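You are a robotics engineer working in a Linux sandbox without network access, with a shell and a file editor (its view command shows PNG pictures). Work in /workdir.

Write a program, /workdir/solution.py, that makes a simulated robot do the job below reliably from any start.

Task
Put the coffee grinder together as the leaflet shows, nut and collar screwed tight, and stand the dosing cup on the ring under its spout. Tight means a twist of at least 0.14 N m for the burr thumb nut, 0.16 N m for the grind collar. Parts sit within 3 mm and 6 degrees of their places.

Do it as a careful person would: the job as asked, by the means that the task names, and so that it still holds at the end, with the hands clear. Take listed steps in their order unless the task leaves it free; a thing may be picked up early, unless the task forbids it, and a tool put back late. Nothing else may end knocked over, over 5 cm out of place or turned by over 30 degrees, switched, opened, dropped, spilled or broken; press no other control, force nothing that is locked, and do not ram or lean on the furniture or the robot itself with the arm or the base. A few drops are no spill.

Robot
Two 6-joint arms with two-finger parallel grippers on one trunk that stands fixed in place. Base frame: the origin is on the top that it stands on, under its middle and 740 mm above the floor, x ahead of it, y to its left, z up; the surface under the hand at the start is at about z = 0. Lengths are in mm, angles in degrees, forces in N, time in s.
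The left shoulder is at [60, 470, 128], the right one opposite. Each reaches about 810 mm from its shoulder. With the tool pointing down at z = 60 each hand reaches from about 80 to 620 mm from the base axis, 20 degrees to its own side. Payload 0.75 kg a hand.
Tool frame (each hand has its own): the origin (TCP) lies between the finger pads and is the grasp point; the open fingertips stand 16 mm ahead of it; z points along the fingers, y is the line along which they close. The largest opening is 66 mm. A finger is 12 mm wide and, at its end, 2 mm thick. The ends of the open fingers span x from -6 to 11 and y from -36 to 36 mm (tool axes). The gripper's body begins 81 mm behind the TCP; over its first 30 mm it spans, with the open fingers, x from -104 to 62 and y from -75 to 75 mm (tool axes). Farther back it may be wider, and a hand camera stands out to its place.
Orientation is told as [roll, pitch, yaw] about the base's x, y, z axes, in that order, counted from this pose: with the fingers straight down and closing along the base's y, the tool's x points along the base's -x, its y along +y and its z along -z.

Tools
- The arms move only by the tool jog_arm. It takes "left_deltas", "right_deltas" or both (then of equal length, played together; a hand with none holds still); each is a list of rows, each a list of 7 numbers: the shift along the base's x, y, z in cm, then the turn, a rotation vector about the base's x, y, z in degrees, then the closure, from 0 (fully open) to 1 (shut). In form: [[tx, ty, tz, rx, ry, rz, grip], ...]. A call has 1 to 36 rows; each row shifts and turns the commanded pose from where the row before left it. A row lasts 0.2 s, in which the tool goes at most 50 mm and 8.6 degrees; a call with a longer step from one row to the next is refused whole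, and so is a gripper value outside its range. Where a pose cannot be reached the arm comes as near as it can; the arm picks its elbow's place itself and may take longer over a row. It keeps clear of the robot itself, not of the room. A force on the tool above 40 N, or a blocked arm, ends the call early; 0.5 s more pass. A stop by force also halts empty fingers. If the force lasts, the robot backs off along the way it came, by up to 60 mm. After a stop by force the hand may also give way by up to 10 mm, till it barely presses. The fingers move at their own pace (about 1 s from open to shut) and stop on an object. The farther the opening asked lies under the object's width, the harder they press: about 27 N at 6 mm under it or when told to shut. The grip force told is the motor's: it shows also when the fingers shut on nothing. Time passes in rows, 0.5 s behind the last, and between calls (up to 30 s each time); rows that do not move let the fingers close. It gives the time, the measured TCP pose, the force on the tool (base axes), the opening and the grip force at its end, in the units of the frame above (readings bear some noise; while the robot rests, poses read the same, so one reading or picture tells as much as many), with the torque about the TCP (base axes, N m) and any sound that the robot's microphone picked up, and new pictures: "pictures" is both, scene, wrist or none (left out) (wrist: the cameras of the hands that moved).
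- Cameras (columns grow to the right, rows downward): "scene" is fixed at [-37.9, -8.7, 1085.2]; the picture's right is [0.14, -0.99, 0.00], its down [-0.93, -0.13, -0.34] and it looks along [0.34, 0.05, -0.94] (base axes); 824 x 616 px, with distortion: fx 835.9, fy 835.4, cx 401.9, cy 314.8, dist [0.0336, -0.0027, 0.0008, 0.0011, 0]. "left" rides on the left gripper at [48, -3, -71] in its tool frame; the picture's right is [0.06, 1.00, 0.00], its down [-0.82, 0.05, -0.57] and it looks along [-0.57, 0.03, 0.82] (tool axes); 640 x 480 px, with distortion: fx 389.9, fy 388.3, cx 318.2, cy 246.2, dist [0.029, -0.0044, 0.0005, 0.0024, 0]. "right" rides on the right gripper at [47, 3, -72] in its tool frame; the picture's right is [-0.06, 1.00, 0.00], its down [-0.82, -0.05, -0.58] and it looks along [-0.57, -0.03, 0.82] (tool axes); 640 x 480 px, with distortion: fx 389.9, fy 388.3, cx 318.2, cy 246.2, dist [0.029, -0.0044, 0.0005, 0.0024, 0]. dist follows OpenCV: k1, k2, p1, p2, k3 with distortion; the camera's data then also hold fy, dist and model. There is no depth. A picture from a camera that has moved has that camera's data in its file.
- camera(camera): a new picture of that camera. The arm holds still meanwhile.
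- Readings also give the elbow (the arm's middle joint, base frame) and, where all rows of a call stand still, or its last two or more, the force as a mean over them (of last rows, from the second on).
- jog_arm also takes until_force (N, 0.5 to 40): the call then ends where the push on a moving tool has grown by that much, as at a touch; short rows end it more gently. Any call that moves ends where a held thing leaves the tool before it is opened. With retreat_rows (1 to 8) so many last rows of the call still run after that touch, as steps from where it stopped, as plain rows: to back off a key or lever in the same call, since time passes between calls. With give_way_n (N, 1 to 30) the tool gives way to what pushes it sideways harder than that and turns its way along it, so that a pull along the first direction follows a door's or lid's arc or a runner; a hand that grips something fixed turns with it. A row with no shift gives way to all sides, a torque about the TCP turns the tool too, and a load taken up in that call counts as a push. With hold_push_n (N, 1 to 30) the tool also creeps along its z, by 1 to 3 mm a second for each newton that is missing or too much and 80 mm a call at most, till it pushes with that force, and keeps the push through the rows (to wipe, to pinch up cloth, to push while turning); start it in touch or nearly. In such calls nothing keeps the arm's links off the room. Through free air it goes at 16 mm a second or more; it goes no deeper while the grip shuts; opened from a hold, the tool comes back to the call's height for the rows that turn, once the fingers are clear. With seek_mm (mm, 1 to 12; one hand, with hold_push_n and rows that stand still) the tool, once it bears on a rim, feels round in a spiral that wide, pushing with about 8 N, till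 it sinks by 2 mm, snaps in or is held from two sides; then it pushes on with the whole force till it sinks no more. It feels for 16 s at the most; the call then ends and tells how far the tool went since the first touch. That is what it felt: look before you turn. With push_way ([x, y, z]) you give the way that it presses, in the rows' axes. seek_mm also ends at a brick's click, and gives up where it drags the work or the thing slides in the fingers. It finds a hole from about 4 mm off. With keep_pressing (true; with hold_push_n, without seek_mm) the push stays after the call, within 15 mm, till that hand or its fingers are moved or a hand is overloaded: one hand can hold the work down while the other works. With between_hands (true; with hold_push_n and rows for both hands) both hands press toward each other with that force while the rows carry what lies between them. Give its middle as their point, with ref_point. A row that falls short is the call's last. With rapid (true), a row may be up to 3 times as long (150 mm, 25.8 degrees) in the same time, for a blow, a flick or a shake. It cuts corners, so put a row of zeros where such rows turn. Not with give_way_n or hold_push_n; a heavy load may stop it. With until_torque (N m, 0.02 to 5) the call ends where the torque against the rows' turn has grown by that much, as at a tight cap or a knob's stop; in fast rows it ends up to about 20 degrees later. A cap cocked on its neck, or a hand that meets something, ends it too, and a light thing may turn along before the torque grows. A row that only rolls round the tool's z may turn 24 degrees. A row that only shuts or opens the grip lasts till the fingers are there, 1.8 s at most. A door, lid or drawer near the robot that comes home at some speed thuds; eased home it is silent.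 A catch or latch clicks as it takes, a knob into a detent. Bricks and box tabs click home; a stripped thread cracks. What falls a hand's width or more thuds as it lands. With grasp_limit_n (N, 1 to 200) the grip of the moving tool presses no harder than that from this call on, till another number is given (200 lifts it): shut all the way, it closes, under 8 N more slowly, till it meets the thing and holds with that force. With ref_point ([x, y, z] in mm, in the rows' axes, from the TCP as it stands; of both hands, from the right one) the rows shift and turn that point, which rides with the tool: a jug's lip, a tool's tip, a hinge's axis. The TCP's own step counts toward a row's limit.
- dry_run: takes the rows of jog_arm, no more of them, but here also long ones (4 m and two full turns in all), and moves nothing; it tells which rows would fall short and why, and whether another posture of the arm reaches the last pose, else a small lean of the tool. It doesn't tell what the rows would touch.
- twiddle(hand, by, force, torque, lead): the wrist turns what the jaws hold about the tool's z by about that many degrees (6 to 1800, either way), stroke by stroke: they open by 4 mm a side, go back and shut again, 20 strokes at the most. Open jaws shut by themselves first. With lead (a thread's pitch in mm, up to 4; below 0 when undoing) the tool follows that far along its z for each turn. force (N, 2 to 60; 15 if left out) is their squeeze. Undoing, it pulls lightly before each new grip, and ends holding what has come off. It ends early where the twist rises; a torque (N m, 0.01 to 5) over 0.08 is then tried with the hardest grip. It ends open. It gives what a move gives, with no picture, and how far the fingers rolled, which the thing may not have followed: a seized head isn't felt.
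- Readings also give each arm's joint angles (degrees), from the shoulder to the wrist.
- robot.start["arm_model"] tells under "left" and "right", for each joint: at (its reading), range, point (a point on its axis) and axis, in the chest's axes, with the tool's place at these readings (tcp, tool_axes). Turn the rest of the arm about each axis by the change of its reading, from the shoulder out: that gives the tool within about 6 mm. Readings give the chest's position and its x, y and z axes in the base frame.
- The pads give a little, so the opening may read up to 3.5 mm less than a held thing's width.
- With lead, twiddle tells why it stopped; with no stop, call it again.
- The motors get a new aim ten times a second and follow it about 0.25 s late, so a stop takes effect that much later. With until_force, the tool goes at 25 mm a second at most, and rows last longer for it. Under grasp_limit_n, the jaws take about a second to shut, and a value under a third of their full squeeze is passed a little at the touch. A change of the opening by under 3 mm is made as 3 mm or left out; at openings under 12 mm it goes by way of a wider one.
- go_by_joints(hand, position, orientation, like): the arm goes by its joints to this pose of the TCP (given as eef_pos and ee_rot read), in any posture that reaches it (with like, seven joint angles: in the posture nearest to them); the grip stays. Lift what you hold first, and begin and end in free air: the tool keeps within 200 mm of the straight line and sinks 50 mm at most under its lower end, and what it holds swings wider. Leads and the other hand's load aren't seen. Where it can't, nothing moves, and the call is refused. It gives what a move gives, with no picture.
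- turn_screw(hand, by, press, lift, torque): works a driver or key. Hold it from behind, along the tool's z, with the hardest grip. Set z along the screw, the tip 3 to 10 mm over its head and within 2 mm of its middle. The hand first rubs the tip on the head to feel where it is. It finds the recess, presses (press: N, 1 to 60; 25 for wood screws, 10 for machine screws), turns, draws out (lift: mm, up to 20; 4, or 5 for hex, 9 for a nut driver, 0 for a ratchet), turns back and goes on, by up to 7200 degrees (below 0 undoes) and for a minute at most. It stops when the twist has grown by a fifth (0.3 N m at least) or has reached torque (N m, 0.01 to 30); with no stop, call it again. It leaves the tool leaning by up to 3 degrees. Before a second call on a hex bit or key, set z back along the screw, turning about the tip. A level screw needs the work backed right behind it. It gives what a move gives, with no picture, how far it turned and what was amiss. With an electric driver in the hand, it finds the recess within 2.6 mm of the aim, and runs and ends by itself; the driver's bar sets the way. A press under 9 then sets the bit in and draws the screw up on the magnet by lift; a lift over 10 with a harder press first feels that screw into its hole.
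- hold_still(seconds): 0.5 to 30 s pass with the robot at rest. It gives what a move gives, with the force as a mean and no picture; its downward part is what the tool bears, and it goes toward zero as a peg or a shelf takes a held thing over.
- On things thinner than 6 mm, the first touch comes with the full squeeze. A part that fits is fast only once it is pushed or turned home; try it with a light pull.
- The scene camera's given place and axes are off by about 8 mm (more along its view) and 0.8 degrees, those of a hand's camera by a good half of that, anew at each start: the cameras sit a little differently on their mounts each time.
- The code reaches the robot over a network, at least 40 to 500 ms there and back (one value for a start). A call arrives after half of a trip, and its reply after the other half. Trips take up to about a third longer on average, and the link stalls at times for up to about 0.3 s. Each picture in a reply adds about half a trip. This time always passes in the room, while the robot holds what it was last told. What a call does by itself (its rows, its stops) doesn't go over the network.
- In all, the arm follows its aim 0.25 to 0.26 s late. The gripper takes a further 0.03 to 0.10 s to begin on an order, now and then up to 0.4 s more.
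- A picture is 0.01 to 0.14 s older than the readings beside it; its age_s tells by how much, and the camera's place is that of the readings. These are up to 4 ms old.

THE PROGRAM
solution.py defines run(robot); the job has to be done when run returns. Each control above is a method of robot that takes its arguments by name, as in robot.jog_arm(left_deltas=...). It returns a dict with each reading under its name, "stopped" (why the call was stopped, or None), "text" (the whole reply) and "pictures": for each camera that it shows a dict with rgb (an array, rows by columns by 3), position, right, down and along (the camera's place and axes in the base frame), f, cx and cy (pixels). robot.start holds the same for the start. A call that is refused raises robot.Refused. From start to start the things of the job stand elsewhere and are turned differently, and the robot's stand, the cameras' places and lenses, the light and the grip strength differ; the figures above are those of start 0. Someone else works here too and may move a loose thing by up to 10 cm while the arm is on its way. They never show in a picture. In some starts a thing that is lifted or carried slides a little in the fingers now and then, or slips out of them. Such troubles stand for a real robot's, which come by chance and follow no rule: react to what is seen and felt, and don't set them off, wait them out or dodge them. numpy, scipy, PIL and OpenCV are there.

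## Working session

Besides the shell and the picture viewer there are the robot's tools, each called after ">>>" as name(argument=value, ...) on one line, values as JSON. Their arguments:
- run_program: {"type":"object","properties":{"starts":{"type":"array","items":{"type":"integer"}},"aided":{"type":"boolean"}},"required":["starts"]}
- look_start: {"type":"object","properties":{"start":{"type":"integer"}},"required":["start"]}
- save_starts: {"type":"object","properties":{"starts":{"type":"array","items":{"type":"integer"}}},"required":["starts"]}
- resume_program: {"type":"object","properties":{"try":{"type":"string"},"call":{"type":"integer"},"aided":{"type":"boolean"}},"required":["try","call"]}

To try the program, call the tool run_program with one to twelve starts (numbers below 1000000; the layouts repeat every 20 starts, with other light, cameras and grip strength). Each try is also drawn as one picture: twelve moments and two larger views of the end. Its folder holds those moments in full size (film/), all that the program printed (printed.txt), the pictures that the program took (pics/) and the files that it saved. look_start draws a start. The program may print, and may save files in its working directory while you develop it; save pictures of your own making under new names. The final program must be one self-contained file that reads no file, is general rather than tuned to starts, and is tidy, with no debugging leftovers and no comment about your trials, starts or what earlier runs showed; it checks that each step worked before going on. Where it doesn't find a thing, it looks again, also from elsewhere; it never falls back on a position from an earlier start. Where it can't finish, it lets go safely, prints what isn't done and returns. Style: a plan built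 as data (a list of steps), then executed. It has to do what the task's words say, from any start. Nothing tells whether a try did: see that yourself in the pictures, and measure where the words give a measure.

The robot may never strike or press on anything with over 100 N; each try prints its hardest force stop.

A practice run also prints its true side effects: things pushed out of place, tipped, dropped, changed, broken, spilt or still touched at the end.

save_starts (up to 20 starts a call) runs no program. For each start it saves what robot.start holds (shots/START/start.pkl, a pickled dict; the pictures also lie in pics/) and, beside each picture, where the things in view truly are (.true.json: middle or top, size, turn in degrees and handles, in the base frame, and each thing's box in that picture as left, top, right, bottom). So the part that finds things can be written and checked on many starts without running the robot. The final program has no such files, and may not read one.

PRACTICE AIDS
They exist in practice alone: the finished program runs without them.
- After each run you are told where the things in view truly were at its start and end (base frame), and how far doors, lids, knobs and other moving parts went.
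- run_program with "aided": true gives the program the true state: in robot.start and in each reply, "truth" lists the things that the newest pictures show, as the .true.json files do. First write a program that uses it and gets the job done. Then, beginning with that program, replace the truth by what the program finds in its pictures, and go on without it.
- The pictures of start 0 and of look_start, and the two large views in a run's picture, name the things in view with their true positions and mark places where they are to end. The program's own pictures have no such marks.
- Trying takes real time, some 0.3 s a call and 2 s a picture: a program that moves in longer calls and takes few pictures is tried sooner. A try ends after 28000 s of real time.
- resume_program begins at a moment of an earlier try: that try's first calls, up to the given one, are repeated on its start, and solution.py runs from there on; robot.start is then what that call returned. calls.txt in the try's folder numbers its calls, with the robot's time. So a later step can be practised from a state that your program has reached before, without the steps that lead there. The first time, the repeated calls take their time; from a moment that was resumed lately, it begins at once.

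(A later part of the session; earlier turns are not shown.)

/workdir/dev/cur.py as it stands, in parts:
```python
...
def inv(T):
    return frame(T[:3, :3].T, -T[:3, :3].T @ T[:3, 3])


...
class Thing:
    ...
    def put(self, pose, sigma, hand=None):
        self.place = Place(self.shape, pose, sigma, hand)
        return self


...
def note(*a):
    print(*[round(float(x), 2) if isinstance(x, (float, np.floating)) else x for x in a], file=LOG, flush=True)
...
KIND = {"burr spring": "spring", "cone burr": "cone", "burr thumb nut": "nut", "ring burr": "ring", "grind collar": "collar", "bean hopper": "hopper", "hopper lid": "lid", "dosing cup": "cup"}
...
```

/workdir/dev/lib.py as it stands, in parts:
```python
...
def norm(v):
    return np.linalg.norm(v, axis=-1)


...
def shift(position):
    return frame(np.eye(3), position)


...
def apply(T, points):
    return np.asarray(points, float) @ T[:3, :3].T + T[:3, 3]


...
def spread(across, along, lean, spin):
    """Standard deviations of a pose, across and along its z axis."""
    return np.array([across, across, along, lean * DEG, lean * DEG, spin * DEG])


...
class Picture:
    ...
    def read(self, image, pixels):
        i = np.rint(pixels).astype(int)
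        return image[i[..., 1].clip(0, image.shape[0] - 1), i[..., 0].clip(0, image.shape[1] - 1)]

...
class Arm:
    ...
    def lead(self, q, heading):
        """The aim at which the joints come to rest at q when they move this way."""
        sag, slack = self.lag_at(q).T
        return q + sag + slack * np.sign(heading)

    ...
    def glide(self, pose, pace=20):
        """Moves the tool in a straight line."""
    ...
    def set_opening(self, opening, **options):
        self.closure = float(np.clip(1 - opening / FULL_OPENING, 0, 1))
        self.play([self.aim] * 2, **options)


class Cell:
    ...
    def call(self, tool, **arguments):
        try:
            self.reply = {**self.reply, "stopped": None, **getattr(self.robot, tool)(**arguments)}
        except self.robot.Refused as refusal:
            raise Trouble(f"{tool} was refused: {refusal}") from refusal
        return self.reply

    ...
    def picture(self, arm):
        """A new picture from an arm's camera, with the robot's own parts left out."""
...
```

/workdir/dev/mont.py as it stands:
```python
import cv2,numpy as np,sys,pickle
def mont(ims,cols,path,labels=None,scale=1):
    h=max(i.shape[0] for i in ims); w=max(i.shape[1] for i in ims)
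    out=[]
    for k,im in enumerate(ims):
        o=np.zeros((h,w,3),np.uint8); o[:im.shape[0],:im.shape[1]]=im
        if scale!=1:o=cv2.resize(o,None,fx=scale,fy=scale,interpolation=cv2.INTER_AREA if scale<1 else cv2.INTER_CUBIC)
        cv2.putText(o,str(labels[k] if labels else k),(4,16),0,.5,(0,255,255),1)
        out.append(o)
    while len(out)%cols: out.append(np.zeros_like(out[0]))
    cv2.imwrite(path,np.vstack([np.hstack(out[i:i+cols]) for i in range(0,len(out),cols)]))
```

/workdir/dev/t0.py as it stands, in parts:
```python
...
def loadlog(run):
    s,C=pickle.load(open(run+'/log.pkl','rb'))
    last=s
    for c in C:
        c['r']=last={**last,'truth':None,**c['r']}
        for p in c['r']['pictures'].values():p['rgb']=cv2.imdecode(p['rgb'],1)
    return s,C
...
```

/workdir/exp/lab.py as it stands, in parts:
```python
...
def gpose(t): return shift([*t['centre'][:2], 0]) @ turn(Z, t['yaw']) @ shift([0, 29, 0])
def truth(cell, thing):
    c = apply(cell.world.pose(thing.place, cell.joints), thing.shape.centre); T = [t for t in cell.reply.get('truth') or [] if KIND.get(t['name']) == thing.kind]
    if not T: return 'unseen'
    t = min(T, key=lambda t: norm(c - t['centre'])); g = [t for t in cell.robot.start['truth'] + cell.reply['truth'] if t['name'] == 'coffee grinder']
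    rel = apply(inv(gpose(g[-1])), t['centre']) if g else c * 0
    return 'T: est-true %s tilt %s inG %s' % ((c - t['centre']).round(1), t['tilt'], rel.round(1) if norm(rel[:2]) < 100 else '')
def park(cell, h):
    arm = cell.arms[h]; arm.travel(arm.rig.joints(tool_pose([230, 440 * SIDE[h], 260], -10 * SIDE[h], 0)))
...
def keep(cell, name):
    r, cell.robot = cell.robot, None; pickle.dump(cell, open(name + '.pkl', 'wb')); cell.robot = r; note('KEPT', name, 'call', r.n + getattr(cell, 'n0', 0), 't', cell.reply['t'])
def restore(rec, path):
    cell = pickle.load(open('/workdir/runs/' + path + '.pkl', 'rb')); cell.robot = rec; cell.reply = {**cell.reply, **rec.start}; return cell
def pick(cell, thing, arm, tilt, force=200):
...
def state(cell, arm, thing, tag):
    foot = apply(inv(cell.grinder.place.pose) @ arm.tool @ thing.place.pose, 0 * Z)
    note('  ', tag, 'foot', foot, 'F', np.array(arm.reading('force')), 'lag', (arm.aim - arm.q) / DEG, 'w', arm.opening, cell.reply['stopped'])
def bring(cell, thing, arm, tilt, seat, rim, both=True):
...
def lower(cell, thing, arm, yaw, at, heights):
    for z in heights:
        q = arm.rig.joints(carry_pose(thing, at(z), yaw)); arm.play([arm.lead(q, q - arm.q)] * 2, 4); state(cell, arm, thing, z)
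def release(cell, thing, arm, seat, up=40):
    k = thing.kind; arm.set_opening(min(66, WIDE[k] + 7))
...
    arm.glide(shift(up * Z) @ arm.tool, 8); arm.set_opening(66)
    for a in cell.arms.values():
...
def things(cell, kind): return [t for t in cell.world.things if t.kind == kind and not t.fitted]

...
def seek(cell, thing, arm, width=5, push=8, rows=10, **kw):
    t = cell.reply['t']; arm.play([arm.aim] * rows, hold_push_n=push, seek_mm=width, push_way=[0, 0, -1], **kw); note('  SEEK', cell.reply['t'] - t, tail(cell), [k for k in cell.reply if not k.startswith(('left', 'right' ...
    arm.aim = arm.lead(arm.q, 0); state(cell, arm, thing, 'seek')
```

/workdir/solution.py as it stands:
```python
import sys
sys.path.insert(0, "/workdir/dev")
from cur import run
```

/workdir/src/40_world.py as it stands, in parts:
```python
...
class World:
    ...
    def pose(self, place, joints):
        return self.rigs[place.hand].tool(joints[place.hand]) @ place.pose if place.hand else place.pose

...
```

```bash
cd /workdir; cat src/50_motion.py src/60_skills.py
```

```text
# ---------------------------------------------------------------- keeping clear

FULL_OPENING = 66
GRIPPER_BODY = np.array(list(product((-104, -75, -45, -20, 10, 35, 62), (-75, -50, -25, 0, 25, 50, 75), (-81, -115)))
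                        + list(product((36, 50, 64), (-16, 0, 16), (-62, -78))), float)


def hand_points(opening):
    fingers = Fingers(opening)
    sections = [fingers.corners(side, depth) for side in (1, -1)
                for depth in (0, 4, 8, 13, 19, 26, 34, 43, 53, 65, 80)]
    middles = [(corners + np.roll(corners, 1, 0)) / 2 for corners in sections]
    return np.vstack(sections + middles + [GRIPPER_BODY])


def limb_balls(frames):
    """Centres and radii of balls that cover an arm up to its gripper."""
    shoulder, elbow, wrist, tool = (frames[i][..., None, :3, 3] for i in (0, 2, 3, 5))
    share = np.linspace(0, 1, 7)[1:, None]
    centres = [shoulder + (elbow - shoulder) * share, elbow + (wrist - elbow) * share,
               wrist + (tool - wrist) * share[:2]]
    return np.concatenate(centres, -2), np.r_[[55] * 6, [45] * 6, 50, 50]


def thing_points(shape):
    corners = [circle(z * Z, r, 12)[:, :3] for r, z in shape.outline]
    return np.vstack(corners + [circle(shape.centre, shape.widest / 2, 6)[:, :3]])


class Room:
    """Distances from one arm, with its load, to all else that is known."""

    def __init__(self, world, hand, joints, opening, ignore=()):
        self.rig = world.rigs[hand]
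        things = [thing for thing in world.things if thing.place and thing not in ignore]
        load = [apply(t.place.pose, thing_points(t.shape)) for t in things if t.place.hand == hand]
        self.points = np.vstack([hand_points(opening)] + load)
        self.solids = [(t.shape, inv(world.pose(t.place, joints))) for t in things if t.place.hand != hand]
        other = opposite(hand)
        frames = world.rigs[other].frames(joints[other])
        centres, radii = limb_balls(frames)
        self.balls = np.vstack([centres, apply(frames[-1], [(-50, 0, -100), (0, 0, -100), (0, 0, -25)]),
                                np.outer(np.arange(0, 800, 50), Z)])
        self.radii = np.r_[radii, 85, 95, 60, [55] * 16]

    def clearance(self, postures):
        frames = self.rig.frames(np.atleast_2d(postures))
        tool = frames[-1]
        centres, radii = limb_balls(frames)
        points = np.concatenate([self.points @ tool[:, :3, :3].swapaxes(1, 2) + tool[:, None, :3, 3], centres], 1)
        radii = np.r_[np.zeros(len(self.points)), radii]
        gap = points[..., 2].copy()
        for shape, into in self.solids:
            local = apply(into, points)
            near = norm(local - shape.centre) < shape.radius + radii + 50
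            gap[near] = np.minimum(gap[near], shape.distance(local[near]))
        few = np.r_[:len(self.points):3, len(self.points):len(radii)]
        gap[:, few] = np.minimum(gap[:, few], (norm(points[:, few, None] - self.balls) - self.radii).min(-1))
        return np.minimum((gap - radii).min(1), 50)

    def passable(self, a, b, margin):
        count = 2 + int(abs(b - a) @ (550, 550, 450, 220, 220, 110) / 25)
        return self.clearance(np.linspace(a, b, count)).min() >= margin

    def route(self, start, goal, margin=25):
        """Postures that lead from start to goal, found by growing a tree from each end."""
        margin = min(margin, self.clearance([start, goal]).min() - 3)
        dice, trees = np.random.default_rng(0), ([[start]], [[goal]])
        raised = np.array([0, -25, -10, 0, 0, 0]) * DEG
        for attempt in range(300):
            if attempt == 0 and self.passable(start, goal, margin):
                return [goal]
            middle = start + (goal - start) * dice.random() + raised * dice.random()
            via = np.clip(middle + dice.normal(size=6) * min(5 + attempt, 35) * DEG, *JOINT_RANGE)
            if self.clearance(via)[0] < max(margin, 25):
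                continue
            links = []
            for tree in trees:
                nearest = sorted(tree, key=lambda path: len(path) + norm(path[-1] - via))[:3]
                links.append(next((path for path in nearest if self.passable(path[-1], via, margin)), None))
                if links[-1]:
                    tree.append(links[-1] + [via])
            if all(links):
                return links[0][1:] + [via] + links[1][::-1]
        raise Trouble("no free way for the arm")


def opposite(hand):
    return "left" if hand == "right" else "right"


# ---------------------------------------------------------------- moving an arm

class Arm:
    """One arm. Its joints stick: each comes to rest short of its aim, by an amount that is learnt."""

    def __init__(self, hand, cell):
        self.hand, self.cell, self.rig = hand, cell, cell.world.rigs[hand]
        self.closure = 0.
        self.lag = np.c_[[0, -.15, -.4, 0, 0, 0], [.15, .53, .38, .14, .24, .17]] * DEG
        self.lag_doubt = np.tile(np.diag([.3, .06]) ** 2 * DEG ** 2, (6, 1, 1))
        self.aim = self.lead(self.q, 0)

    def reading(self, name):
        return self.cell.reply[f"{self.hand}_{name}"]

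    @property
    def q(self):
        rotation = Rotation.from_euler("xyz", self.reading("ee_rot"), degrees=True).as_matrix()
        return posture(frame(rotation * (-1, 1, -1), self.reading("eef_pos") - self.rig.shoulder))

    @property
    def tool(self):
        return self.rig.tool(self.q)

    @property
    def opening(self):
        return self.reading("width")

    def rows(self, aims, pace):
        """Rows of jog_arm through these aims, and the aim after each."""
        rows, after, last = [], [], self.aim
        for aim in aims:
            count = 1
            while True:
                steps = np.linspace(last, aim, count + 1)
                poses = chain(steps)[-1]
                shifts = np.diff(poses[:, :3, 3], axis=0)
                turns = Rotation.from_matrix(poses[1:, :3, :3] @ poses[:-1, :3, :3].swapaxes(1, 2)).as_rotvec() / DEG
                excess = max(norm(shifts).max() / pace, norm(turns).max() / 8.4)
                if excess <= 1:
                    break
                count = max(count + 1, int(count * excess))
            rows += np.c_[shifts / 10, turns, np.full(count, self.closure)].tolist()
            after += list(steps[1:])
            last = aim
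        return rows, after

    def play(self, aims, pace=45, **options):
        """Moves the aim through these postures; returns why the robot stopped early, or None."""
        rows, after = self.rows(aims, pace)
        for first in range(0, len(rows), 36):
            reply = self.cell.call("jog_arm", **{self.hand + "_deltas": rows[first:first + 36]}, **options)
            self.aim = after[first:first + 36][-1]
            if reply["stopped"] or "out of reach" in reply["text"]:
                self.aim = self.lead(self.q, 0)
                return reply["stopped"] or "out of reach"
        return None

    def lag_at(self, q):
        """Each joint's sag and its slack to either side; the shoulder's grow with the arm's weight on it."""
        lag = self.lag.copy()
        lag[1] += (6.7 * np.sin(q[1] + .2) + 4 * np.sin(q[1] + q[2])) * np.array([-.15, .07]) * DEG
        return lag

    def lead(self, q, heading):
        """The aim at which the joints come to rest at q when they move this way."""
        sag, slack = self.lag_at(q).T
        return q + sag + slack * np.sign(heading)

    def learn(self, before, travelled):
        q = self.q
        for joint, (moved, miss) in enumerate(zip(q - before, self.aim - self.lead(q, q - before))):
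            doubt = self.lag_doubt[joint]
            doubt[0, 0] += (.005 * travelled) ** 2 + (.07 * DEG) ** 2
            if abs(moved) > .5 * DEG:
                way = np.array([1, np.sign(moved)])
                gain = doubt @ way / (way @ doubt @ way + (.2 * DEG) ** 2)
                self.lag[joint] += gain * miss
                doubt -= np.outer(gain, way @ doubt)
        off, slack = self.aim - self.lead(q, 0), self.lag_at(q)[:, 1] + .1 * DEG
        self.lag[:, 0] += off - np.clip(off, -slack, slack)

    def move(self, path, pace=45):
        """Moves through free air along these postures."""
        start = self.q
        path = np.array([start, *path])
        headings = np.diff(path, axis=0)
        aims = [self.lead(q, heading * (abs(heading) > .06 * DEG)) for q, heading in zip(path[1:], headings)]
        stopped = self.play(aims + aims[-1:], pace)
        if stopped:
            raise Trouble(f"the {self.hand} arm stopped: {stopped}")
        self.learn(path[-2], abs(path[-1] - start).max())

    def room(self, opening=None, ignore=()):
        return Room(self.cell.world, self.hand, self.cell.joints, self.opening if opening is None else opening, ignore)

    def travel(self, goal):
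        self.move(self.room().route(self.q, goal))

    def glide(self, pose, pace=20):
        """Moves the tool in a straight line."""
        start = self.tool
        way = log(inv(start) @ pose)
        count = 1 + int(norm(way[:3]) / 20 + norm(way[3:]) / (10 * DEG))
        path = [self.rig.joints(start @ exp(way * share)) for share in np.linspace(0, 1, count + 1)[1:]]
        if not np.isfinite(path).all():
            raise Trouble(f"the {self.hand} arm cannot reach along the line")
        self.move(path, pace)

    def settle(self, pose, point, across=.5, along=1.2, tries=12):
        """Corrects the pose until a point of the tool frame is where it should be; returns its miss."""
        goal = apply(pose, point)
        for attempt in range(tries):
            tool = self.tool
            miss = apply(tool, point) - goal
            level = abs(miss[2]) < along * (1 + attempt / 8)
            if level and norm(miss[:2]) < across * (1 + attempt / 12):
                break
            aligned = norm(log(inv(tool) @ pose)[3:]) < 1 * DEG
            wanted = frame((tool if aligned else pose)[:3, :3], 0)
            q = self.rig.joints(shift(goal + level * miss[2] * Z - apply(wanted, point)) @ wanted)
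            if not np.isfinite(q).all():
                raise Trouble(f"the {self.hand} arm cannot reach the spot")
            self.move([q], pace=10)
        note("   settle", attempt, apply(self.tool, point) - goal)
        return apply(self.tool, point) - goal

    def set_opening(self, opening, **options):
        self.closure = float(np.clip(1 - opening / FULL_OPENING, 0, 1))
        self.play([self.aim] * 2, **options)


class Cell:
    """The robot with its latest readings, and what is known of the things around it."""

    def __init__(self, robot):
        self.robot, self.reply, self.world = robot, robot.start, World()
        self.arms = {hand: Arm(hand, self) for hand in SIDE}

    def call(self, tool, **arguments):
        try:
            self.reply = {**self.reply, "stopped": None, **getattr(self.robot, tool)(**arguments)}
        except self.robot.Refused as refusal:
            raise Trouble(f"{tool} was refused: {refusal}") from refusal
        return self.reply

    @property
    def joints(self):
        return {hand: arm.q for hand, arm in self.arms.items()}

    def picture(self, arm):
        """A new picture from an arm's camera, with the robot's own parts left out."""
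        arm.play([arm.aim], pictures="wrist")
        data = self.reply["pictures"][arm.hand]
        picture = Picture(data, arm.hand, self.joints)
        for hull in Fingers(arm.opening).hulls():
            picture.hide(apply(inv(arm.rig.mount), hull), 4)
        other, view = self.arms[opposite(arm.hand)], inv(self.world.camera(picture))
        for hull in Fingers(other.opening).hulls() + [GRIPPER_BODY]:
            picture.hide(apply(view @ other.tool, hull), 4)
        return picture

    def look(self, arm, *things):
        """Takes a picture and corrects the map by it; returns a fit or None for each thing."""
        picture, fits = self.picture(arm), []
        for thing in things:
            fits.append(self.world.sight(picture, thing))
            self.world.adjust(1)
        return fits


# ---------------------------------------------------------------- choosing poses

PINCH = np.array([3, 0, 13.5])
TILTS = (0, 10, 20, 30, 40)


def comfort(q):
    """How far a posture is from the joints' limits and from a stretched or folded arm."""
    return np.minimum(q - JOINT_RANGE[0], JOINT_RANGE[1] - q).min() / DEG


def viewpoints(arm, target, distance, yaws, tilts):
    """Free postures from which the camera looks at a target; yaws count from the arm's own bearing."""
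    room, found = arm.room(), []
    for yaw, tilt in product(yaws, tilts):
        pose = tool_pose(0 * Z, bearing(target - arm.rig.shoulder) + yaw, tilt)
        q = arm.rig.joints(shift(target - apply(pose @ arm.rig.mount, distance * Z)) @ pose)
        if in_range(q) and room.clearance(q)[0] > 28:
            found.append(q)
    return found


def pinch_pose(point, yaw, tilt):
    return tool_pose(point, yaw, tilt) @ shift(-PINCH)


def best_yaw(arm, point, tilt, rise, opening, ignore, margin=3):
    """The best way to bring the pinch straight down to a point from this far above: (cost, yaw) or None."""
    room, options = arm.room(opening, ignore), []
    for offset in range(-150, 151, 15):
        yaw = bearing(point - arm.rig.shoulder) + offset
        path = [arm.rig.joints(pinch_pose(point + up * Z, yaw, tilt)) for up in (0, rise / 4, rise / 2, rise)]
        if all(map(in_range, path)):
            gaps = room.clearance(path)
            if gaps.min() >= margin:
                options.append((abs(offset) / 30 + 20 / gaps.min() + 20 / (4 + min(map(comfort, path))), yaw))
    return min(options, default=None)
```

```bash
cd /workdir; cat build.py mk.sh lg.sh; cat exp/rec.py exp/run.py exp/lab.py; ls exp; cat dev/v.py dev/t0.py
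```

```text
"build.py [exp.py]: concatenates src/*.py to lib.py and to solution.py (with an experiment appended, if given)"
import sys,glob
src=''.join(open(f).read() for f in sorted(glob.glob('/workdir/src/*.py')))
open('/workdir/dev/lib.py','w').write(src)
if len(sys.argv)>1:
    extra='' if sys.argv[1]=='final' else ''.join('\n\n'+open(f).read() for f in sys.argv[1:])
    open('/workdir/solution.py','w').write(src+extra)
#!/bin/sh
# mk.sh eN : dev build; solution.py becomes a stub that imports dev/cur.py (so state can be pickled)
cd /workdir; python3 build.py exp/rec.py exp/run.py exp/lab.py exp/$1.py && mv solution.py dev/cur.py && (cd /tmp; python3 -B -c "import sys;sys.path.insert(0,'/workdir/dev');import cur")
printf 'import sys\nsys.path.insert(0, "/workdir/dev")\nfrom cur import run\n' > solution.py
#!/bin/sh
cat /workdir/runs/$1*/log.txt | tr -s ' ' | sed 's/np.float64//g;s/((/(/g;s/), /, /g' | cut -c1-${2:-200}
import sys, pickle, time, traceback, os
np.set_printoptions(precision=2, suppress=True, linewidth=200)
LOG = open("log.txt", "w")
def note(*a):
    print(*[round(float(x), 2) if isinstance(x, (float, np.floating)) else x for x in a], file=LOG, flush=True)
class Recorder:
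    def __init__(s, robot):
        s.robot, s.start, s.Refused, s.calls, s.t0, s.n = robot, robot.start, robot.Refused, [], time.time(), 0
    def __getattr__(s, name):
        def f(**kw):
            t = time.time(); r = getattr(s.robot, name)(**kw); s.n += 1
            q = dict(r); q["pictures"] = {k: dict(v, rgb=cv2.imencode(".png", v["rgb"], [cv2.IMWRITE_PNG_COMPRESSION, 1])[1]) for k, v in (r.get("pictures") or {}).items()}
            s.calls.append(dict(name=name, kw=kw, r=q, real=time.time() - t))
            return r
        return f
    def save(s):
        pickle.dump((s.start, s.calls), open("log.pkl", "wb"))
KIND = {"burr spring": "spring", "cone burr": "cone", "burr thumb nut": "nut", "ring burr": "ring", "grind collar": "collar", "bean hopper": "hopper", "hopper lid": "lid", "dosing cup": "cup"}
def run(robot):
    rec = Recorder(robot)
    try:
        go(rec)
    except Exception:
        note(traceback.format_exc()); print(traceback.format_exc()[-400:])
    finally:
        note("real", time.time() - rec.t0, "calls", rec.n); rec.save()
GRIP = dict(spring=17, cone=24, nut=6, ring=24, collar=41, hopper=56, lid=17, cup=46)
WIDE = dict(spring=9.8, cone=18, nut=20, ring=58, collar=57.8, hopper=58, lid=18, cup=54)
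def gpose(t): return shift([*t['centre'][:2], 0]) @ turn(Z, t['yaw']) @ shift([0, 29, 0])
def truth(cell, thing):
    c = apply(cell.world.pose(thing.place, cell.joints), thing.shape.centre); T = [t for t in cell.reply.get('truth') or [] if KIND.get(t['name']) == thing.kind]
    if not T: return 'unseen'
    t = min(T, key=lambda t: norm(c - t['centre'])); g = [t for t in cell.robot.start['truth'] + cell.reply['truth'] if t['name'] == 'coffee grinder']
    rel = apply(inv(gpose(g[-1])), t['centre']) if g else c * 0
    return 'T: est-true %s tilt %s inG %s' % ((c - t['centre']).round(1), t['tilt'], rel.round(1) if norm(rel[:2]) < 100 else '')
def park(cell, h):
    arm = cell.arms[h]; arm.travel(arm.rig.joints(tool_pose([230, 440 * SIDE[h], 260], -10 * SIDE[h], 0)))
def setup(rec):
    cell = Cell(rec); W = cell.world
    for t in rec.start['truth']:
        if t['name'] == 'coffee grinder': cell.grinder = Thing('grinder', Grinder()).put(gpose(t), spread(10, .2, .2, 5)); W.things.append(cell.grinder)
        elif t['name'] in KIND: W.things.append(Thing(KIND[t['name']], SHAPES[KIND[t['name']]]).put(shift([*t['centre'][:2], 0]), spread(8, .2, .2, .01)))
        elif t['name'] == 'spring block': W.things.append(Thing('block', Box([0, 0, 8], [75, 22, 8], 1)).put(shift([*t['centre'][:2], 0]) @ turn(Z, t['yaw']), STANDING))
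        else: W.things.append(Thing('leaflet', Box([0, 30, 133], [210, 66, 133], 1)).put(shift([*t['centre'][:2], 0]) @ turn(Z, t['yaw']), STANDING))
    for h in SIDE: park(cell, h)
    G = cell.grinder
    for h, arm in cell.arms.items():
        fp = Place(Fingers(0), np.eye(4), spread(.02, .02, .02, .02), h)
        for w in (66, 20):
            arm.set_opening(w); pic = cell.picture(arm); pic.free[:] = 1; seen, cov = W.expect(pic, fp)
            fit = locate(pic, Fingers(arm.opening), [shift(d * Z) @ seen for d in ((-12, -6, 0, 6, 12) if fp not in W.slots else (0,))], cov, keep=5)
            note(h, 'fingers', fit.support); W.record(pic, fp, fit); W.adjust()
        arm.set_opening(66); target = apply(G.place.pose, 120 * Z)
        for d, yaws, tilts in ((330, (0, 15, -15), (10, 20, 30, 0)), (280, (55, 40), (0, 20, 35)), (280, (-55, -40), (0, 20, 35)), (230, (0, 15), (45, 35)), (200, (0, 20, -20), (-15, 0, 10, 20, 30))):
            qs = viewpoints(arm, target, d, yaws, tilts)
            if not qs: note('no view', d); continue
            arm.travel(qs[0]); fit, = cell.look(arm, G); note(h, 'grinder', fit and (round(fit.support, 2), round(fit.surprise, 1)))
        park(cell, h)
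    return cell
def keep(cell, name):
    r, cell.robot = cell.robot, None; pickle.dump(cell, open(name + '.pkl', 'wb')); cell.robot = r; note('KEPT', name, 'call', r.n + getattr(cell, 'n0', 0), 't', cell.reply['t'])
def restore(rec, path):
    cell = pickle.load(open('/workdir/runs/' + path + '.pkl', 'rb')); cell.robot = rec; cell.reply = {**cell.reply, **rec.start}; return cell
def pick(cell, thing, arm, tilt, force=200):
    W = cell.world; k = thing.kind; opening = min(66, WIDE[k] + 20)
    point = lambda: apply(thing.place.pose, GRIP[k] * Z)
    cost, yaw = best_yaw(arm, point(), tilt, 60, opening, [thing]); note('PICK', k, arm.hand, tilt, yaw - bearing(point() - arm.rig.shoulder))
    arm.set_opening(66)
    for dy, back in ((50, 190), (0, 150)):
        qs = viewpoints(arm, apply(thing.place.pose, thing.shape.centre), back + WIDE[k] / 2, [yaw - bearing(point() - arm.rig.shoulder) + d for d in (dy, -dy, 0)], (tilt, 10, 20))
        if qs: arm.travel(qs[0]); fit, = cell.look(arm, thing); note('  view', fit and (round(fit.support, 2), round(fit.surprise, 1)), thing.place.pose[:3, 3], truth(cell, thing))
    arm.set_opening(opening)
    up = thing.shape.height - GRIP[k] + 14
    arm.travel(arm.rig.joints(pinch_pose(point() + (up + 20) * Z, yaw, tilt)))
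    arm.settle(pinch_pose(point() + up * Z, yaw, tilt), PINCH, 1.5, 3)
    fit, = cell.look(arm, thing); note('  hover', fit and (round(fit.support, 2), round(fit.surprise, 1)), thing.place.pose[:3, 3])
    if not fit: raise Trouble('lost')
    arm.glide(pinch_pose(point(), yaw, tilt), 8); arm.settle(pinch_pose(point(), yaw, tilt), PINCH, .7, 1.)
    fit, = cell.look(arm, thing); note('  at', fit and (round(fit.support, 2), round(fit.surprise, 1)), apply(inv(arm.tool), point()))
    arm.set_opening(0, grasp_limit_n=force); note('  width', arm.opening, arm.reading('gripper_force'))
    held = inv(arm.tool) @ thing.place.pose @ turn(Z, bearing(arm.tool[:3, 1]) - 90 - bearing(thing.place.pose[:3, 0])); held = shift([0, -apply(held, GRIP[k] * Z)[1], 0]) @ held
    thing.put(held, np.array([.6, .25, .7, .6 * DEG, 1 * DEG, 1e-4]), arm.hand)
    arm.glide(shift(60 * Z) @ arm.tool, 10)
    fit, = cell.look(arm, thing); note('  held', fit and (round(fit.support, 2), round(fit.surprise, 1)), log(inv(held) @ thing.place.pose) / [1, 1, 1, DEG, DEG, DEG], arm.opening, truth(cell, thing))
def carry_pose(thing, foot, yaw):
    "tool pose that stands the held thing upright on foot with the tool's yaw as given"
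    held = thing.place.pose; T = inv(held); y = T[:3, 1]
    return shift(foot) @ turn(Z, yaw + 90 - bearing(y)) @ T
def watch(cell, h, target):
    arm = cell.arms[h]
    for d in (260, 300, 340):
        qs = viewpoints(arm, target, d, (0, 15, -15), (45, 35, 25, 15))
        if qs: arm.travel(qs[0]); return True
def state(cell, arm, thing, tag):
    foot = apply(inv(cell.grinder.place.pose) @ arm.tool @ thing.place.pose, 0 * Z)
    note('  ', tag, 'foot', foot, 'F', np.array(arm.reading('force')), 'lag', (arm.aim - arm.q) / DEG, 'w', arm.opening, cell.reply['stopped'])
def bring(cell, thing, arm, tilt, seat, rim, both=True):
    "hover just above rim height over seat (grinder frame)"
    G = cell.grinder; k = thing.kind; at = lambda z: apply(G.place.pose, [*seat[:2], z])
    cost, yaw = best_yaw(arm, at(max(seat[2] + GRIP[k], 155)), tilt, rim - seat[2] + 35, min(66, WIDE[k] + 8), [thing], 1); note('BRING', k, yaw - bearing(at(0) - arm.rig.shoulder))
    arm.travel(arm.rig.joints(carry_pose(thing, at(max(rim, 165) + 25), yaw)))
    other = cell.arms[opposite(arm.hand)]
    if both: watch(cell, other.hand, at(rim + 10))
    foot = lambda: thing.place.pose[:3, 3]
    arm.glide(carry_pose(thing, at(rim + 7), yaw), 8); arm.settle(carry_pose(thing, at(rim + 7), yaw), foot(), 1.5, 2)
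    for a in (arm, other) if both else (arm,):
        old = thing.place.pose; fits = cell.look(a, G, thing)
        note('  look', a.hand, [f and (round(f.support, 2), round(f.surprise, 1), f.count) for f in fits], log(inv(old) @ thing.place.pose) / [1, 1, 1, DEG, DEG, DEG], truth(cell, thing))
    arm.settle(carry_pose(thing, at(rim + 2.5), yaw), foot(), .45, 1.)
    return yaw, at
def lower(cell, thing, arm, yaw, at, heights):
    for z in heights:
        q = arm.rig.joints(carry_pose(thing, at(z), yaw)); arm.play([arm.lead(q, q - arm.q)] * 2, 4); state(cell, arm, thing, z)
def release(cell, thing, arm, seat, up=40):
    k = thing.kind; arm.set_opening(min(66, WIDE[k] + 7))
    thing.put(cell.grinder.place.pose @ shift(seat), spread(1, 3, 2, .01)); thing.fitted = True
    arm.glide(shift(up * Z) @ arm.tool, 8); arm.set_opening(66)
    for a in cell.arms.values():
        fit, = cell.look(a, thing); note('  placed', a.hand, fit and (round(fit.support, 2), round(fit.surprise, 1)), apply(inv(cell.grinder.place.pose), thing.place.pose[:3, 3]), truth(cell, thing))
def things(cell, kind): return [t for t in cell.world.things if t.kind == kind and not t.fitted]

def tail(cell): return [l for l in cell.reply['text'].split('\n') if not l.startswith(('left', 'right', 'chest', 't:'))]
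def seek(cell, thing, arm, width=5, push=8, rows=10, **kw):
    t = cell.reply['t']; arm.play([arm.aim] * rows, hold_push_n=push, seek_mm=width, push_way=[0, 0, -1], **kw); note('  SEEK', cell.reply['t'] - t, tail(cell), [k for k in cell.reply if not k.startswith(('left', 'right', 'chest'))])
    arm.aim = arm.lead(arm.q, 0); state(cell, arm, thing, 'seek')
e1.py
e2.py
e3.py
lab.py
rec.py
run.py
"v.py run idx... : montage of the pictures of a run (rotated upright), by picture index"
from t0 import *
import glob
run=glob.glob('/workdir/runs/'+sys.argv[1]+'*')[0];s,C=loadlog(run);P=[(i+1,h,p) for i,c in enumerate(C) for h,p in c['r']['pictures'].items()]
if len(sys.argv)==2: print([(k,i,h[0]) for k,(i,h,p) in enumerate(P)])
else:
    z=float(sys.argv[2]);idx=[int(a) for a in sys.argv[3:]];ims=[]
    for k in idx:
        im=P[k][2]['rgb'][::-1,::-1,::-1];H,W=im.shape[:2];w,h=int(W/z/2),int(H/z/2);cy=H//2+(30 if z>1.2 else 0);im=im[cy-h:cy+h,W//2-w:W//2+w]
        ims.append(cv2.resize((255*(im/255.)**.75).astype(np.uint8),(512,384),interpolation=cv2.INTER_CUBIC))
    mont(ims,3,'/workdir/pics/a.png',labels=['%d c%d %s'%(k,P[k][0],P[k][1]) for k in idx])
import sys,pickle,time;sys.path.insert(0,'/workdir/dev')
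from lib import *
from mont import mont
np.set_printoptions(precision=2,suppress=True,linewidth=190)
def readq(r,h):
    T=frame(Rotation.from_euler('xyz',r[h+'_ee_rot'],degrees=True).as_matrix()@np.diag([-1.,1,-1]),np.array(r[h+'_eef_pos'])-[60,470*SIDE[h],127.9]);return posture(T)
def show(pic,shape,pose,others=(),size=380,whole=False,im=None):
    L=visible_edges(shape,pose,others);uv=imaged(pic,pose,L)[0]
    if whole or not len(uv):c=np.array([320,240]);w=640
    else:c=(uv.max(0)+uv.min(0))/2;w=min(max((uv.max(0)-uv.min(0)).max()*1.25,40),640)
    k=size/w;M=np.array([[-k,0,size/2+k*c[0]],[0,-k,size/2+k*c[1]]])
    im=cv2.warpAffine((255*(pic.rgb[...,::-1]/255.)**.7).astype(np.uint8),M,(size,size),flags=cv2.INTER_CUBIC)
    for u,ok in zip(uv@M[:,:2].T+M[:,2],pic.usable(uv)):cv2.circle(im,tuple(np.rint(u*8).astype(int).tolist()),7,(255,0,255) if ok else (0,200,255),-1,cv2.LINE_AA,3)
    return im
def gpose(t): return shift([*t['centre'][:2],0])@turn(Z,t['yaw'])@shift([0,29,0])
def loadlog(run):
    s,C=pickle.load(open(run+'/log.pkl','rb'))
    last=s
    for c in C:
        c['r']=last={**last,'truth':None,**c['r']}
        for p in c['r']['pictures'].values():p['rgb']=cv2.imdecode(p['rgb'],1)
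    return s,C
def picof(W,r,h):
    pic=Picture(r['pictures'][h],h,{k:readq(r,k) for k in SIDE})
    for hull in Fingers(r[h+'_width']).hulls():pic.hide(apply(inv(W.rigs[h].mount),hull),4)
    return pic
```

```bash
cd /workdir; cat exp/e3.py; ./lg.sh 011 220 | tail -90; cat runs/011_start0/calls.txt | tail -12; ls runs/011_start0
```

```text
def go(rec):
    cell = setup(rec); keep(cell, 'cal'); arm = cell.arms['left']; G = cell.grinder
    for p, tilt, off in zip(Grinder.POCKETS, (20, 20, 30), (0, 1.5, -3)):
        t = things(cell, 'spring')[0]; pick(cell, t, arm, tilt); seat = p + 133 * Z
        yaw, at = bring(cell, t, arm, tilt, seat + off * X, 146); keep(cell, 'hover%d' % abs(off)); seek(cell, t, arm)
        for a in cell.arms.values(): cell.picture(a); note(truth(cell, t))
        release(cell, t, arm, seat); park(cell, 'right')
    keep(cell, 'springs')
    t = things(cell, 'cone')[0]; pick(cell, t, arm, 20); seat = 127 * Z
    yaw, at = bring(cell, t, arm, 20, seat + 2 * X, 170); seek(cell, t, arm)
    for a in cell.arms.values(): cell.picture(a); note(truth(cell, t))
    release(cell, t, arm, seat); park(cell, 'right'); keep(cell, 'cone')
left grinder (0.84, 1.2)
right fingers 0.89
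right fingers 0.91
right grinder (0.86, 0.5)
right grinder (0.83, 0.8)
right grinder (0.83, 0.9)
right grinder (0.81, 0.9)
right grinder (0.73, 1.1)
KEPT cal call 32 t 56.6
PICK spring left 20 -30.0
 view (0.8, 3.4) [383.81 90.12 -0. ] T: est-true [ 0.8 2.1 -0.1] tilt 0 inG 
 view (0.8, 3.5) [383.15 90.31 0.01] T: est-true [ 0.1 2.3 -0.1] tilt 0 inG 
 settle 1 [ 0.66 -1.06 0.27]
 hover (0.8, 2.2) [383.09 90.28 0.01]
 settle 1 [ 0.06 0.59 -0.91]
 at (0.76, 5.5) [ 2.4 -0.39 13.04]
 width 8.7 26.8
 held (0.76, 2.8) [ 0.14 -0.09 0.04 -0.17 0.26 0. ] 8.7 T: est-true [-0.5 1.7 -0.3] tilt 0 inG 
BRING spring -30.0
 settle 1 [ 0.01 0.48 -1.02]
 look left [(0.74, 1.1, 149, (0.66, 2.2, 24)] [-0.39 0.02 -0.42 -0.04 -0.15 0. ] T: est-true [ 1.4 2.2 -0.5] tilt 0 inG [ -0.2 23. 165. ]
 look right [(0.76, 1.0, 259, (0.85, 1.2, 17)] [-0.08 0.03 0.07 0.07 0.06 -0. ] T: est-true [ 1.5 2.3 -0.3] tilt 0 inG [ -0.2 23. 165. ]
 settle 4 [-0.31 0.21 0.57]
KEPT hover0 call 57 t 92.8
 SEEK 5.5 ['the left tool went since the first touch: [-0.1, 0.4, -11.2]', 'stopped in row 10 (left hand): it sank and bears again, or is held from two sides; the commanded pose is now the measured one'] ['stopped', 'tex
 seek foot [ -0.43 24.3 134.56] F [ 6.9 -10.7 10.1] lag [ 0.16 -1.45 -1.01 -0.49 0.51 0.1 ] w 8.7 stopped in row 10 (left hand): it sank and bears again, or is held from two sides; the commanded pose is now the measured 
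T: est-true [ 0.8 1.4 -0.6] tilt 1 inG [ -0.1 24. 148. ]
T: est-true [ 0.8 1.4 -0.6] tilt 1 inG [ -0.1 24. 148. ]
 placed left (0.83, 0.6) [ -0.26 24.6 132.55] T: est-true [ 0.6 1.3 -0.6] tilt 0 inG [ -0.1 24. 146. ]
 placed right (0.84, 1.5) [ -0.25 24.58 131.97] T: est-true [ 0.5 1.2 -1.2] tilt 0 inG [ -0.1 24. 146. ]
PICK spring left 20 0.0
 view (0.79, 3.0) [273.63 100.09 -0. ] T: est-true [-0.4 0.1 -0.1] tilt 0 inG 
 view (0.71, 2.4) [273.36 100.2 -0.01] T: est-true [-0.7 0.2 -0.1] tilt 0 inG 
 settle 1 [-0.41 -0.42 -0.08]
 hover (0.82, 2.3) [273.66 100.29 -0.02]
 settle 1 [-0.42 -0.36 0.01]
 at (0.71, 1.9) [ 3.68 0.33 13.66]
 width 8.7 27.3
 held (0.75, 2.4) [ 0.4 -0.14 0.46 0.29 0.28 -0. ] 8.7 T: est-true [-0.2 0.4 0.2] tilt 0 inG 
BRING spring 0.02
 settle 2 [ 0.24 -0.38 2. ]
 look left [(0.75, 1.5, 107, (0.69, 5.8, 22)] [ 0.26 -0.1 0.51 0.45 -0.06 -0. ] T: est-true [ 0.6 -0.3 -0.3] tilt 1 inG [-19.5 -13.3 169. ]
 look right [(0.76, 1.2, 262, (0.89, 1.5, 17)] [-0.29 -0.03 0.19 0.11 -0.09 0. ] T: est-true [ 0.2 -0.1 0.5] tilt 1 inG [-19.5 -13.3 169. ]
 settle 1 [ 0.05 -0.32 -0.91]
KEPT hover1 call 89 t 145.1
 SEEK 4.7 ['the left tool went since the first touch: [-0.1, 0.6, -10.5]', 'stopped in row 10 (left hand): it sank and bears again, or is held from two sides; the commanded pose is now the measured one'] ['stopped', 'tex
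 seek foot [-19.8 -12.12 135.37] F [ 0.7 -1.1 4.4] lag [ 0.3 -1.44 -1.51 -0.42 0.78 0.26] w 8.7 stopped in row 10 (left hand): it sank and bears again, or is held from two sides; the commanded pose is now the measured on
T: est-true [-0.2 0.7 0.3] tilt 2 inG [-20.5 -13.3 148. ]
T: est-true [-0.2 0.7 0.3] tilt 2 inG [-20.5 -13.3 148. ]
 placed left (0.76, 0.8) [-21.03 -11.88 132.14] T: est-true [ 0. 1.3 -0.9] tilt 0 inG [-20.5 -13.3 146. ]
 placed right (0.82, 1.1) [-21.56 -12.09 132.5 ] T: est-true [ 0. 1.3 -0.6] tilt 0 inG [-20.5 -13.3 146. ]
PICK spring left 30 45.0
 view (0.72, 2.8) [309.35 175.91 -0. ] T: est-true [-0.7 0.9 -0.1] tilt 0 inG 
 settle 2 [-1.1 0.32 -0.85]
 hover (0.7, 2.0) [309.67 176.19 0.01]
 settle 3 [ 0.11 0.1 -0.74]
 at (0.72, 1.0) [ 2.5 -0.29 12.91]
 width 8.7 26.7
 held (0.77, 1.5) [-0.14 -0.16 -0.25 0.27 -0.41 0. ] 8.7 T: est-true [-0.1 0.1 -0.2] tilt 0 inG 
BRING spring -44.97
 settle 2 [0.59 0.56 0.97]
 look left [(0.69, 1.1, 123, (0.79, 2.4, 22)] [ 0.05 -0.03 0.01 -0.21 0.07 -0. ] T: est-true [ 0.4 -0.6 -0.9] tilt 2 inG [ 16.6 -12.6 168. ]
 look right [(0.8, 0.8, 278, None] [ 0. 0. 0. -0.01 0.01 0. ] T: est-true [ 0.5 -0.7 -0.8] tilt 2 inG [ 16.6 -12.6 168. ]
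 settle 8 [ 0.25 -0.09 -0.47]
KEPT hover3 call 129 t 209.1
 SEEK 3.4 ['the left tool went since the first touch: [-1.3, -1.4, -9.4]', 'stopped in row 10 (left hand): it sank and bears again, or is held from two sides; the commanded pose is now the measured one'] ['stopped', 'tex
 seek foot [ 21.86 -13.17 136.72] F [ 3. -3.6 2.2] lag [ 0.37 -1.13 -2.54 -0.98 1.71 -0.16] w 8.7 stopped in row 10 (left hand): it sank and bears again, or is held from two sides; the commanded pose is now the measured 
T: est-true [-0.3 -0.7 -1.3] tilt 1 inG [ 20.5 -13.7 151. ]
T: est-true [-0.3 -0.6 -1.4] tilt 1 inG [ 20.5 -13.7 151. ]
 placed left (0.76, 1.0) [ 20.61 -12.04 131.91] T: est-true [ 1.2 0.1 -1.2] tilt 0 inG [ 20.5 -13.7 146. ]
 placed right (0.77, 1.2) [ 20.75 -12.07 131.77] T: est-true [ 1. 0.2 -1.3] tilt 0 inG [ 20.5 -13.7 146. ]
KEPT springs call 138 t 224.3
PICK cone left 20 0.0
 view (0.86, 0.5) [140.15 112.59 0.01] T: est-true [ 0.1 -0.4 0. ] tilt 0 inG 
 view (0.85, 1.7) [139.25 112.78 0.07] T: est-true [-0.8 -0.2 0.1] tilt 0 inG 
 settle 1 [-1.23 0.7 -1.4 ]
 hover None [139.2 112.73 0.08]
Traceback (most recent call last):
 File "/workdir/dev/cur.py", line 975, in run
 go(rec)
 ~~^^^^^
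 File "/workdir/dev/cur.py", line 1091, in go
 t = things(cell, 'cone')[0]; pick(cell, t, arm, 20); seat = 127 * Z
 ~~~~^^^^^^^^^^^^^^^^^^
 File "/workdir/dev/cur.py", line 1032, in pick
 if not fit: raise Trouble('lost')
 ^^^^^^^^^^^^^^^^^^^^^
cur.Trouble: lost

real 245.97 calls 147
136 220.6 s jog_arm
137 221.5 s jog_arm
138 224.3 s jog_arm
139 225.3 s jog_arm
140 232.6 s jog_arm
141 233.4 s jog_arm
142 235.8 s jog_arm
143 236.6 s jog_arm
144 238.1 s jog_arm
145 239.3 s jog_arm
146 240.8 s jog_arm
147 241.6 s jog_arm
cal.pkl
calls.txt
film
film.png
hover0.pkl
hover1.pkl
hover3.pkl
log.pkl
log.txt
pics
printed.txt
solution.py
springs.pkl
```

View /workdir/start0/pics/000_scene.png

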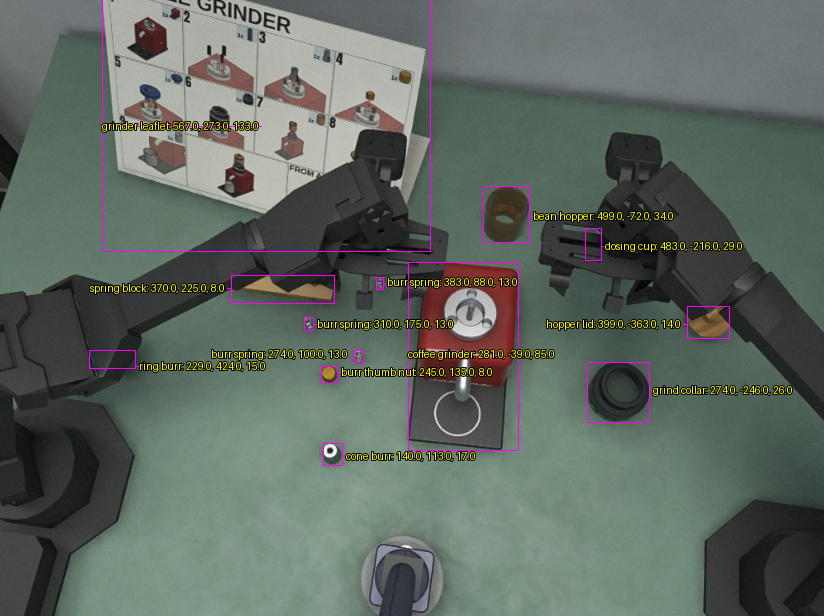

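```bash
cd /workdir; python3 - <<'E'
s=open('exp/lab.py').read()
s=s.replace("""def pick(cell, thing, arm, tilt, force=200):
    W""","""def pick(cell, thing, arm, tilt, force=200):
    try: return pick1(cell, thing, arm, tilt, force)
    except Trouble as e:
        if str(e) != 'lost': raise
    arm.glide(shift(120 * Z) @ arm.tool); arm.set_opening(66); r = cell.call('jog_arm', **{arm.hand + '_deltas': [[0] * 7]}, pictures='both')
    t = min([t for t in r['truth'] if KIND.get(t['name']) == thing.kind and t['centre'][2] < 60], key=lambda t: norm(t['centre'] - thing.place.pose[:3, 3])); note('REFOUND', t)
    thing.put(shift([*t['centre'][:2], 0]), spread(8, .2, .2, .01)); pick1(cell, thing, arm, tilt, force)
def pick1(cell, thing, arm, tilt, force=200):
    W""")
s=s.replace("cell.robot = rec; cell.reply = {**cell.reply, **rec.start}; return cell","cell.robot = rec; cell.reply = {**cell.reply, **rec.start}; cell.n0 = n0; return cell").replace("def restore(rec, path):","def restore(rec, path, n0=0):")
s=s.replace("for t in cell.robot.start['truth'] + cell.reply['truth'] if","for t in (cell.robot.start.get('truth') or []) + cell.reply['truth'] if").replace("rel = apply(inv(gpose(g[-1])), t['centre']) if g else c * 0","rel = apply(inv(gpose(g[-1])), t['centre']) if g else c * 0 + 999")
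s=s.replace("return 'T: est-true %s tilt %s inG %s' % ((c - t['centre']).round(1), t['tilt'],","return 'T: est-true %s tilt %s yaw %s inG %s' % ((c - t['centre']).round(1), t['tilt'], t.get('yaw'),")
open('exp/lab.py','w').write(s)
E
cat > exp/e4.py <<'E'
def go(rec):
    cell = restore(rec, '011_start0/springs', 138); arm = cell.arms['left']; G = cell.grinder
    t = things(cell, 'cone')[0]; pick(cell, t, arm, 20); seat = 127 * Z
    yaw, at = bring(cell, t, arm, 20, seat + 2 * X, 170); keep(cell, 'conehover'); seek(cell, t, arm)
    cell.picture(cell.arms['right']); note(truth(cell, t))
    lower(cell, t, arm, yaw, lambda z: apply(G.place.pose, z * Z), (145, 135, 128))
    cell.picture(cell.arms['right']); note(truth(cell, t))
    release(cell, t, arm, seat); park(cell, 'right'); keep(cell, 'cone')
    t = things(cell, 'nut')[0]; pick(cell, t, arm, 0); seat = 161 * Z
    yaw, at = bring(cell, t, arm, 0, seat, 169.5); keep(cell, 'nuthover'); seek(cell, t, arm, 3, 5)
    cell.picture(cell.arms['right']); note(truth(cell, t)); keep(cell, 'nutseek')
    for by in (180, 360):
        r = cell.call('twiddle', hand='left', by=by, lead=1, force=15); note(r['text']); arm.aim = arm.lead(arm.q, 0)
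        state(cell, arm, t, 'tw'); cell.picture(cell.arms['right']); note(truth(cell, t))
E
./mk.sh e4
```

```text
(no output)
```

>>> resume_program(try="011_start0", call=138, aided=true)

```text
start 0: the program ran to its end; ended at 247 s after 12 calls; force stops 0; side effects: none; picture: runs/012_start0/film.png
truly, at the start (base frame, mm): coffee grinder middle [281.0, -39.0, 85.0], turned -88.0 degrees; burr spring middle [383.0, 88.0, 13.0], turned 110.0 degrees; burr spring middle [274.0, 100.0, 13.0], turned 157.0 degrees; burr spring middle [310.0, 175.0, 13.0], turned 147.0 degrees; cone burr middle [140.0, 113.0, 17.0], turned 33.0 degrees; ring burr middle [229.0, 424.0, 15.0], turned -87.0 degrees; bean hopper middle [499.0, -72.0, 34.0], turned 159.0 degrees; hopper lid middle [399.0, -363.0, 14.0], turned 127.0 degrees; dosing cup middle [483.0, -216.0, 29.0], turned 134.0 degrees; burr thumb nut middle [245.0, 135.0, 8.0], turned -128.0 degrees; grind collar middle [274.0, -246.0, 26.0], turned -84.0 degrees; spring block middle [370.0, 225.0, 8.0], turned -90.0 degrees; grinder leaflet middle [567.0, 273.0, 133.0], turned -100.0 degrees
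truly, at the end (base frame, mm): coffee grinder middle [282.0, -39.0, 85.0], turned -88.0 degrees; burr spring middle [334.0, -37.0, 146.0], turned 99.0 degrees; burr spring middle [297.0, -18.0, 146.0], turned 151.0 degrees; burr spring middle [298.0, -59.0, 146.0], turned 36.0 degrees; ring burr middle [229.0, 424.0, 15.0], turned -87.0 degrees; bean hopper middle [499.0, -72.0, 34.0], turned 159.0 degrees; hopper lid middle [399.0, -363.0, 14.0], turned 127.0 degrees; dosing cup middle [483.0, -216.0, 29.0], turned 134.0 degrees; burr thumb nut middle [245.0, 135.0, 8.0], turned -128.0 degrees; grind collar middle [274.0, -246.0, 26.0], turned -84.0 degrees; spring block middle [370.0, 225.0, 8.0], turned -90.0 degrees

    t = things(cell, 'cone')[0]; pick(cell, t, arm, 20); seat = 127 * Z
                                 ~~~~^^^^^^^^^^^^^^^^^^
  File "/workdir/dev/cur.py", line 1024, in pick
    t = min([t for t in r['truth'] if KIND.get(t['name']) == thing.kind and t['centre'][2] < 60], key=lambda t: norm(t['centre'] - thing.place.pose[:3, 3])); note('REFOUND', t)
ValueError: min() iterable argument is empty
```

```bash
cd /workdir; ./lg.sh 012 420
```

```text
PICK cone left 20 0.0
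 view (0.86, 0.5) [140.24 112.74 0.01] T: est-true [ 0.2 -0.3 0. ] tilt 0 yaw 33.0 inG 
 view (0.85, 1.7) [139.15 113. 0.08] T: est-true [-0.9 0. 0.1] tilt 0 yaw 33.0 inG 
 settle 1 [ 0.46 1.28 -0.84]
 hover None [139.08 112.95 0.1 ]
Traceback (most recent call last):
 File "/workdir/dev/cur.py", line 975, in run
 go(rec)
 ~~^^^^^
 File "/workdir/dev/cur.py", line 1092, in go
 t = things(cell, 'cone')[0]; pick(cell, t, arm, 20); seat = 127 * Z
 ~~~~^^^^^^^^^^^^^^^^^^
 File "/workdir/dev/cur.py", line 1024, in pick
 t = min([t for t in r['truth'] if KIND.get(t['name']) == thing.kind and t['centre'][2] < 60], key=lambda t: norm(t['centre'] - thing.place.pose[:3, 3])); note('REFOUND', t)
ValueError: min() iterable argument is empty

real 18.84 calls 12
```

```bash
cd /workdir; python3 dev/v.py 012; python3 dev/v.py 012 1 0 1 2 3 4; python3 - <<'E'
import sys;sys.path.insert(0,'/workdir/dev')
from t0 import *
s,C=loadlog('runs/012_start0')
print([(t['name'],t['centre']) for t in C[-1]['r']['truth']])
E
```

```text
[(0, 3, 'l'), (1, 5, 'l'), (2, 9, 'l'), (3, 12, 's'), (4, 12, 'l')]
[('coffee grinder', [282.0, -39.0, 85.0]), ('burr spring', [334.0, -37.0, 146.0]), ('burr spring', [297.0, -18.0, 146.0]), ('burr spring', [298.0, -59.0, 146.0]), ('ring burr', [229.0, 424.0, 15.0]), ('bean hopper', [499.0, -72.0, 34.0]), ('hopper lid', [399.0, -363.0, 14.0]), ('dosing cup', [483.0, -216.0, 29.0]), ('burr thumb nut', [245.0, 135.0, 8.0]), ('grind collar', [274.0, -246.0, 26.0]), ('spring block', [370.0, 225.0, 8.0])]
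```

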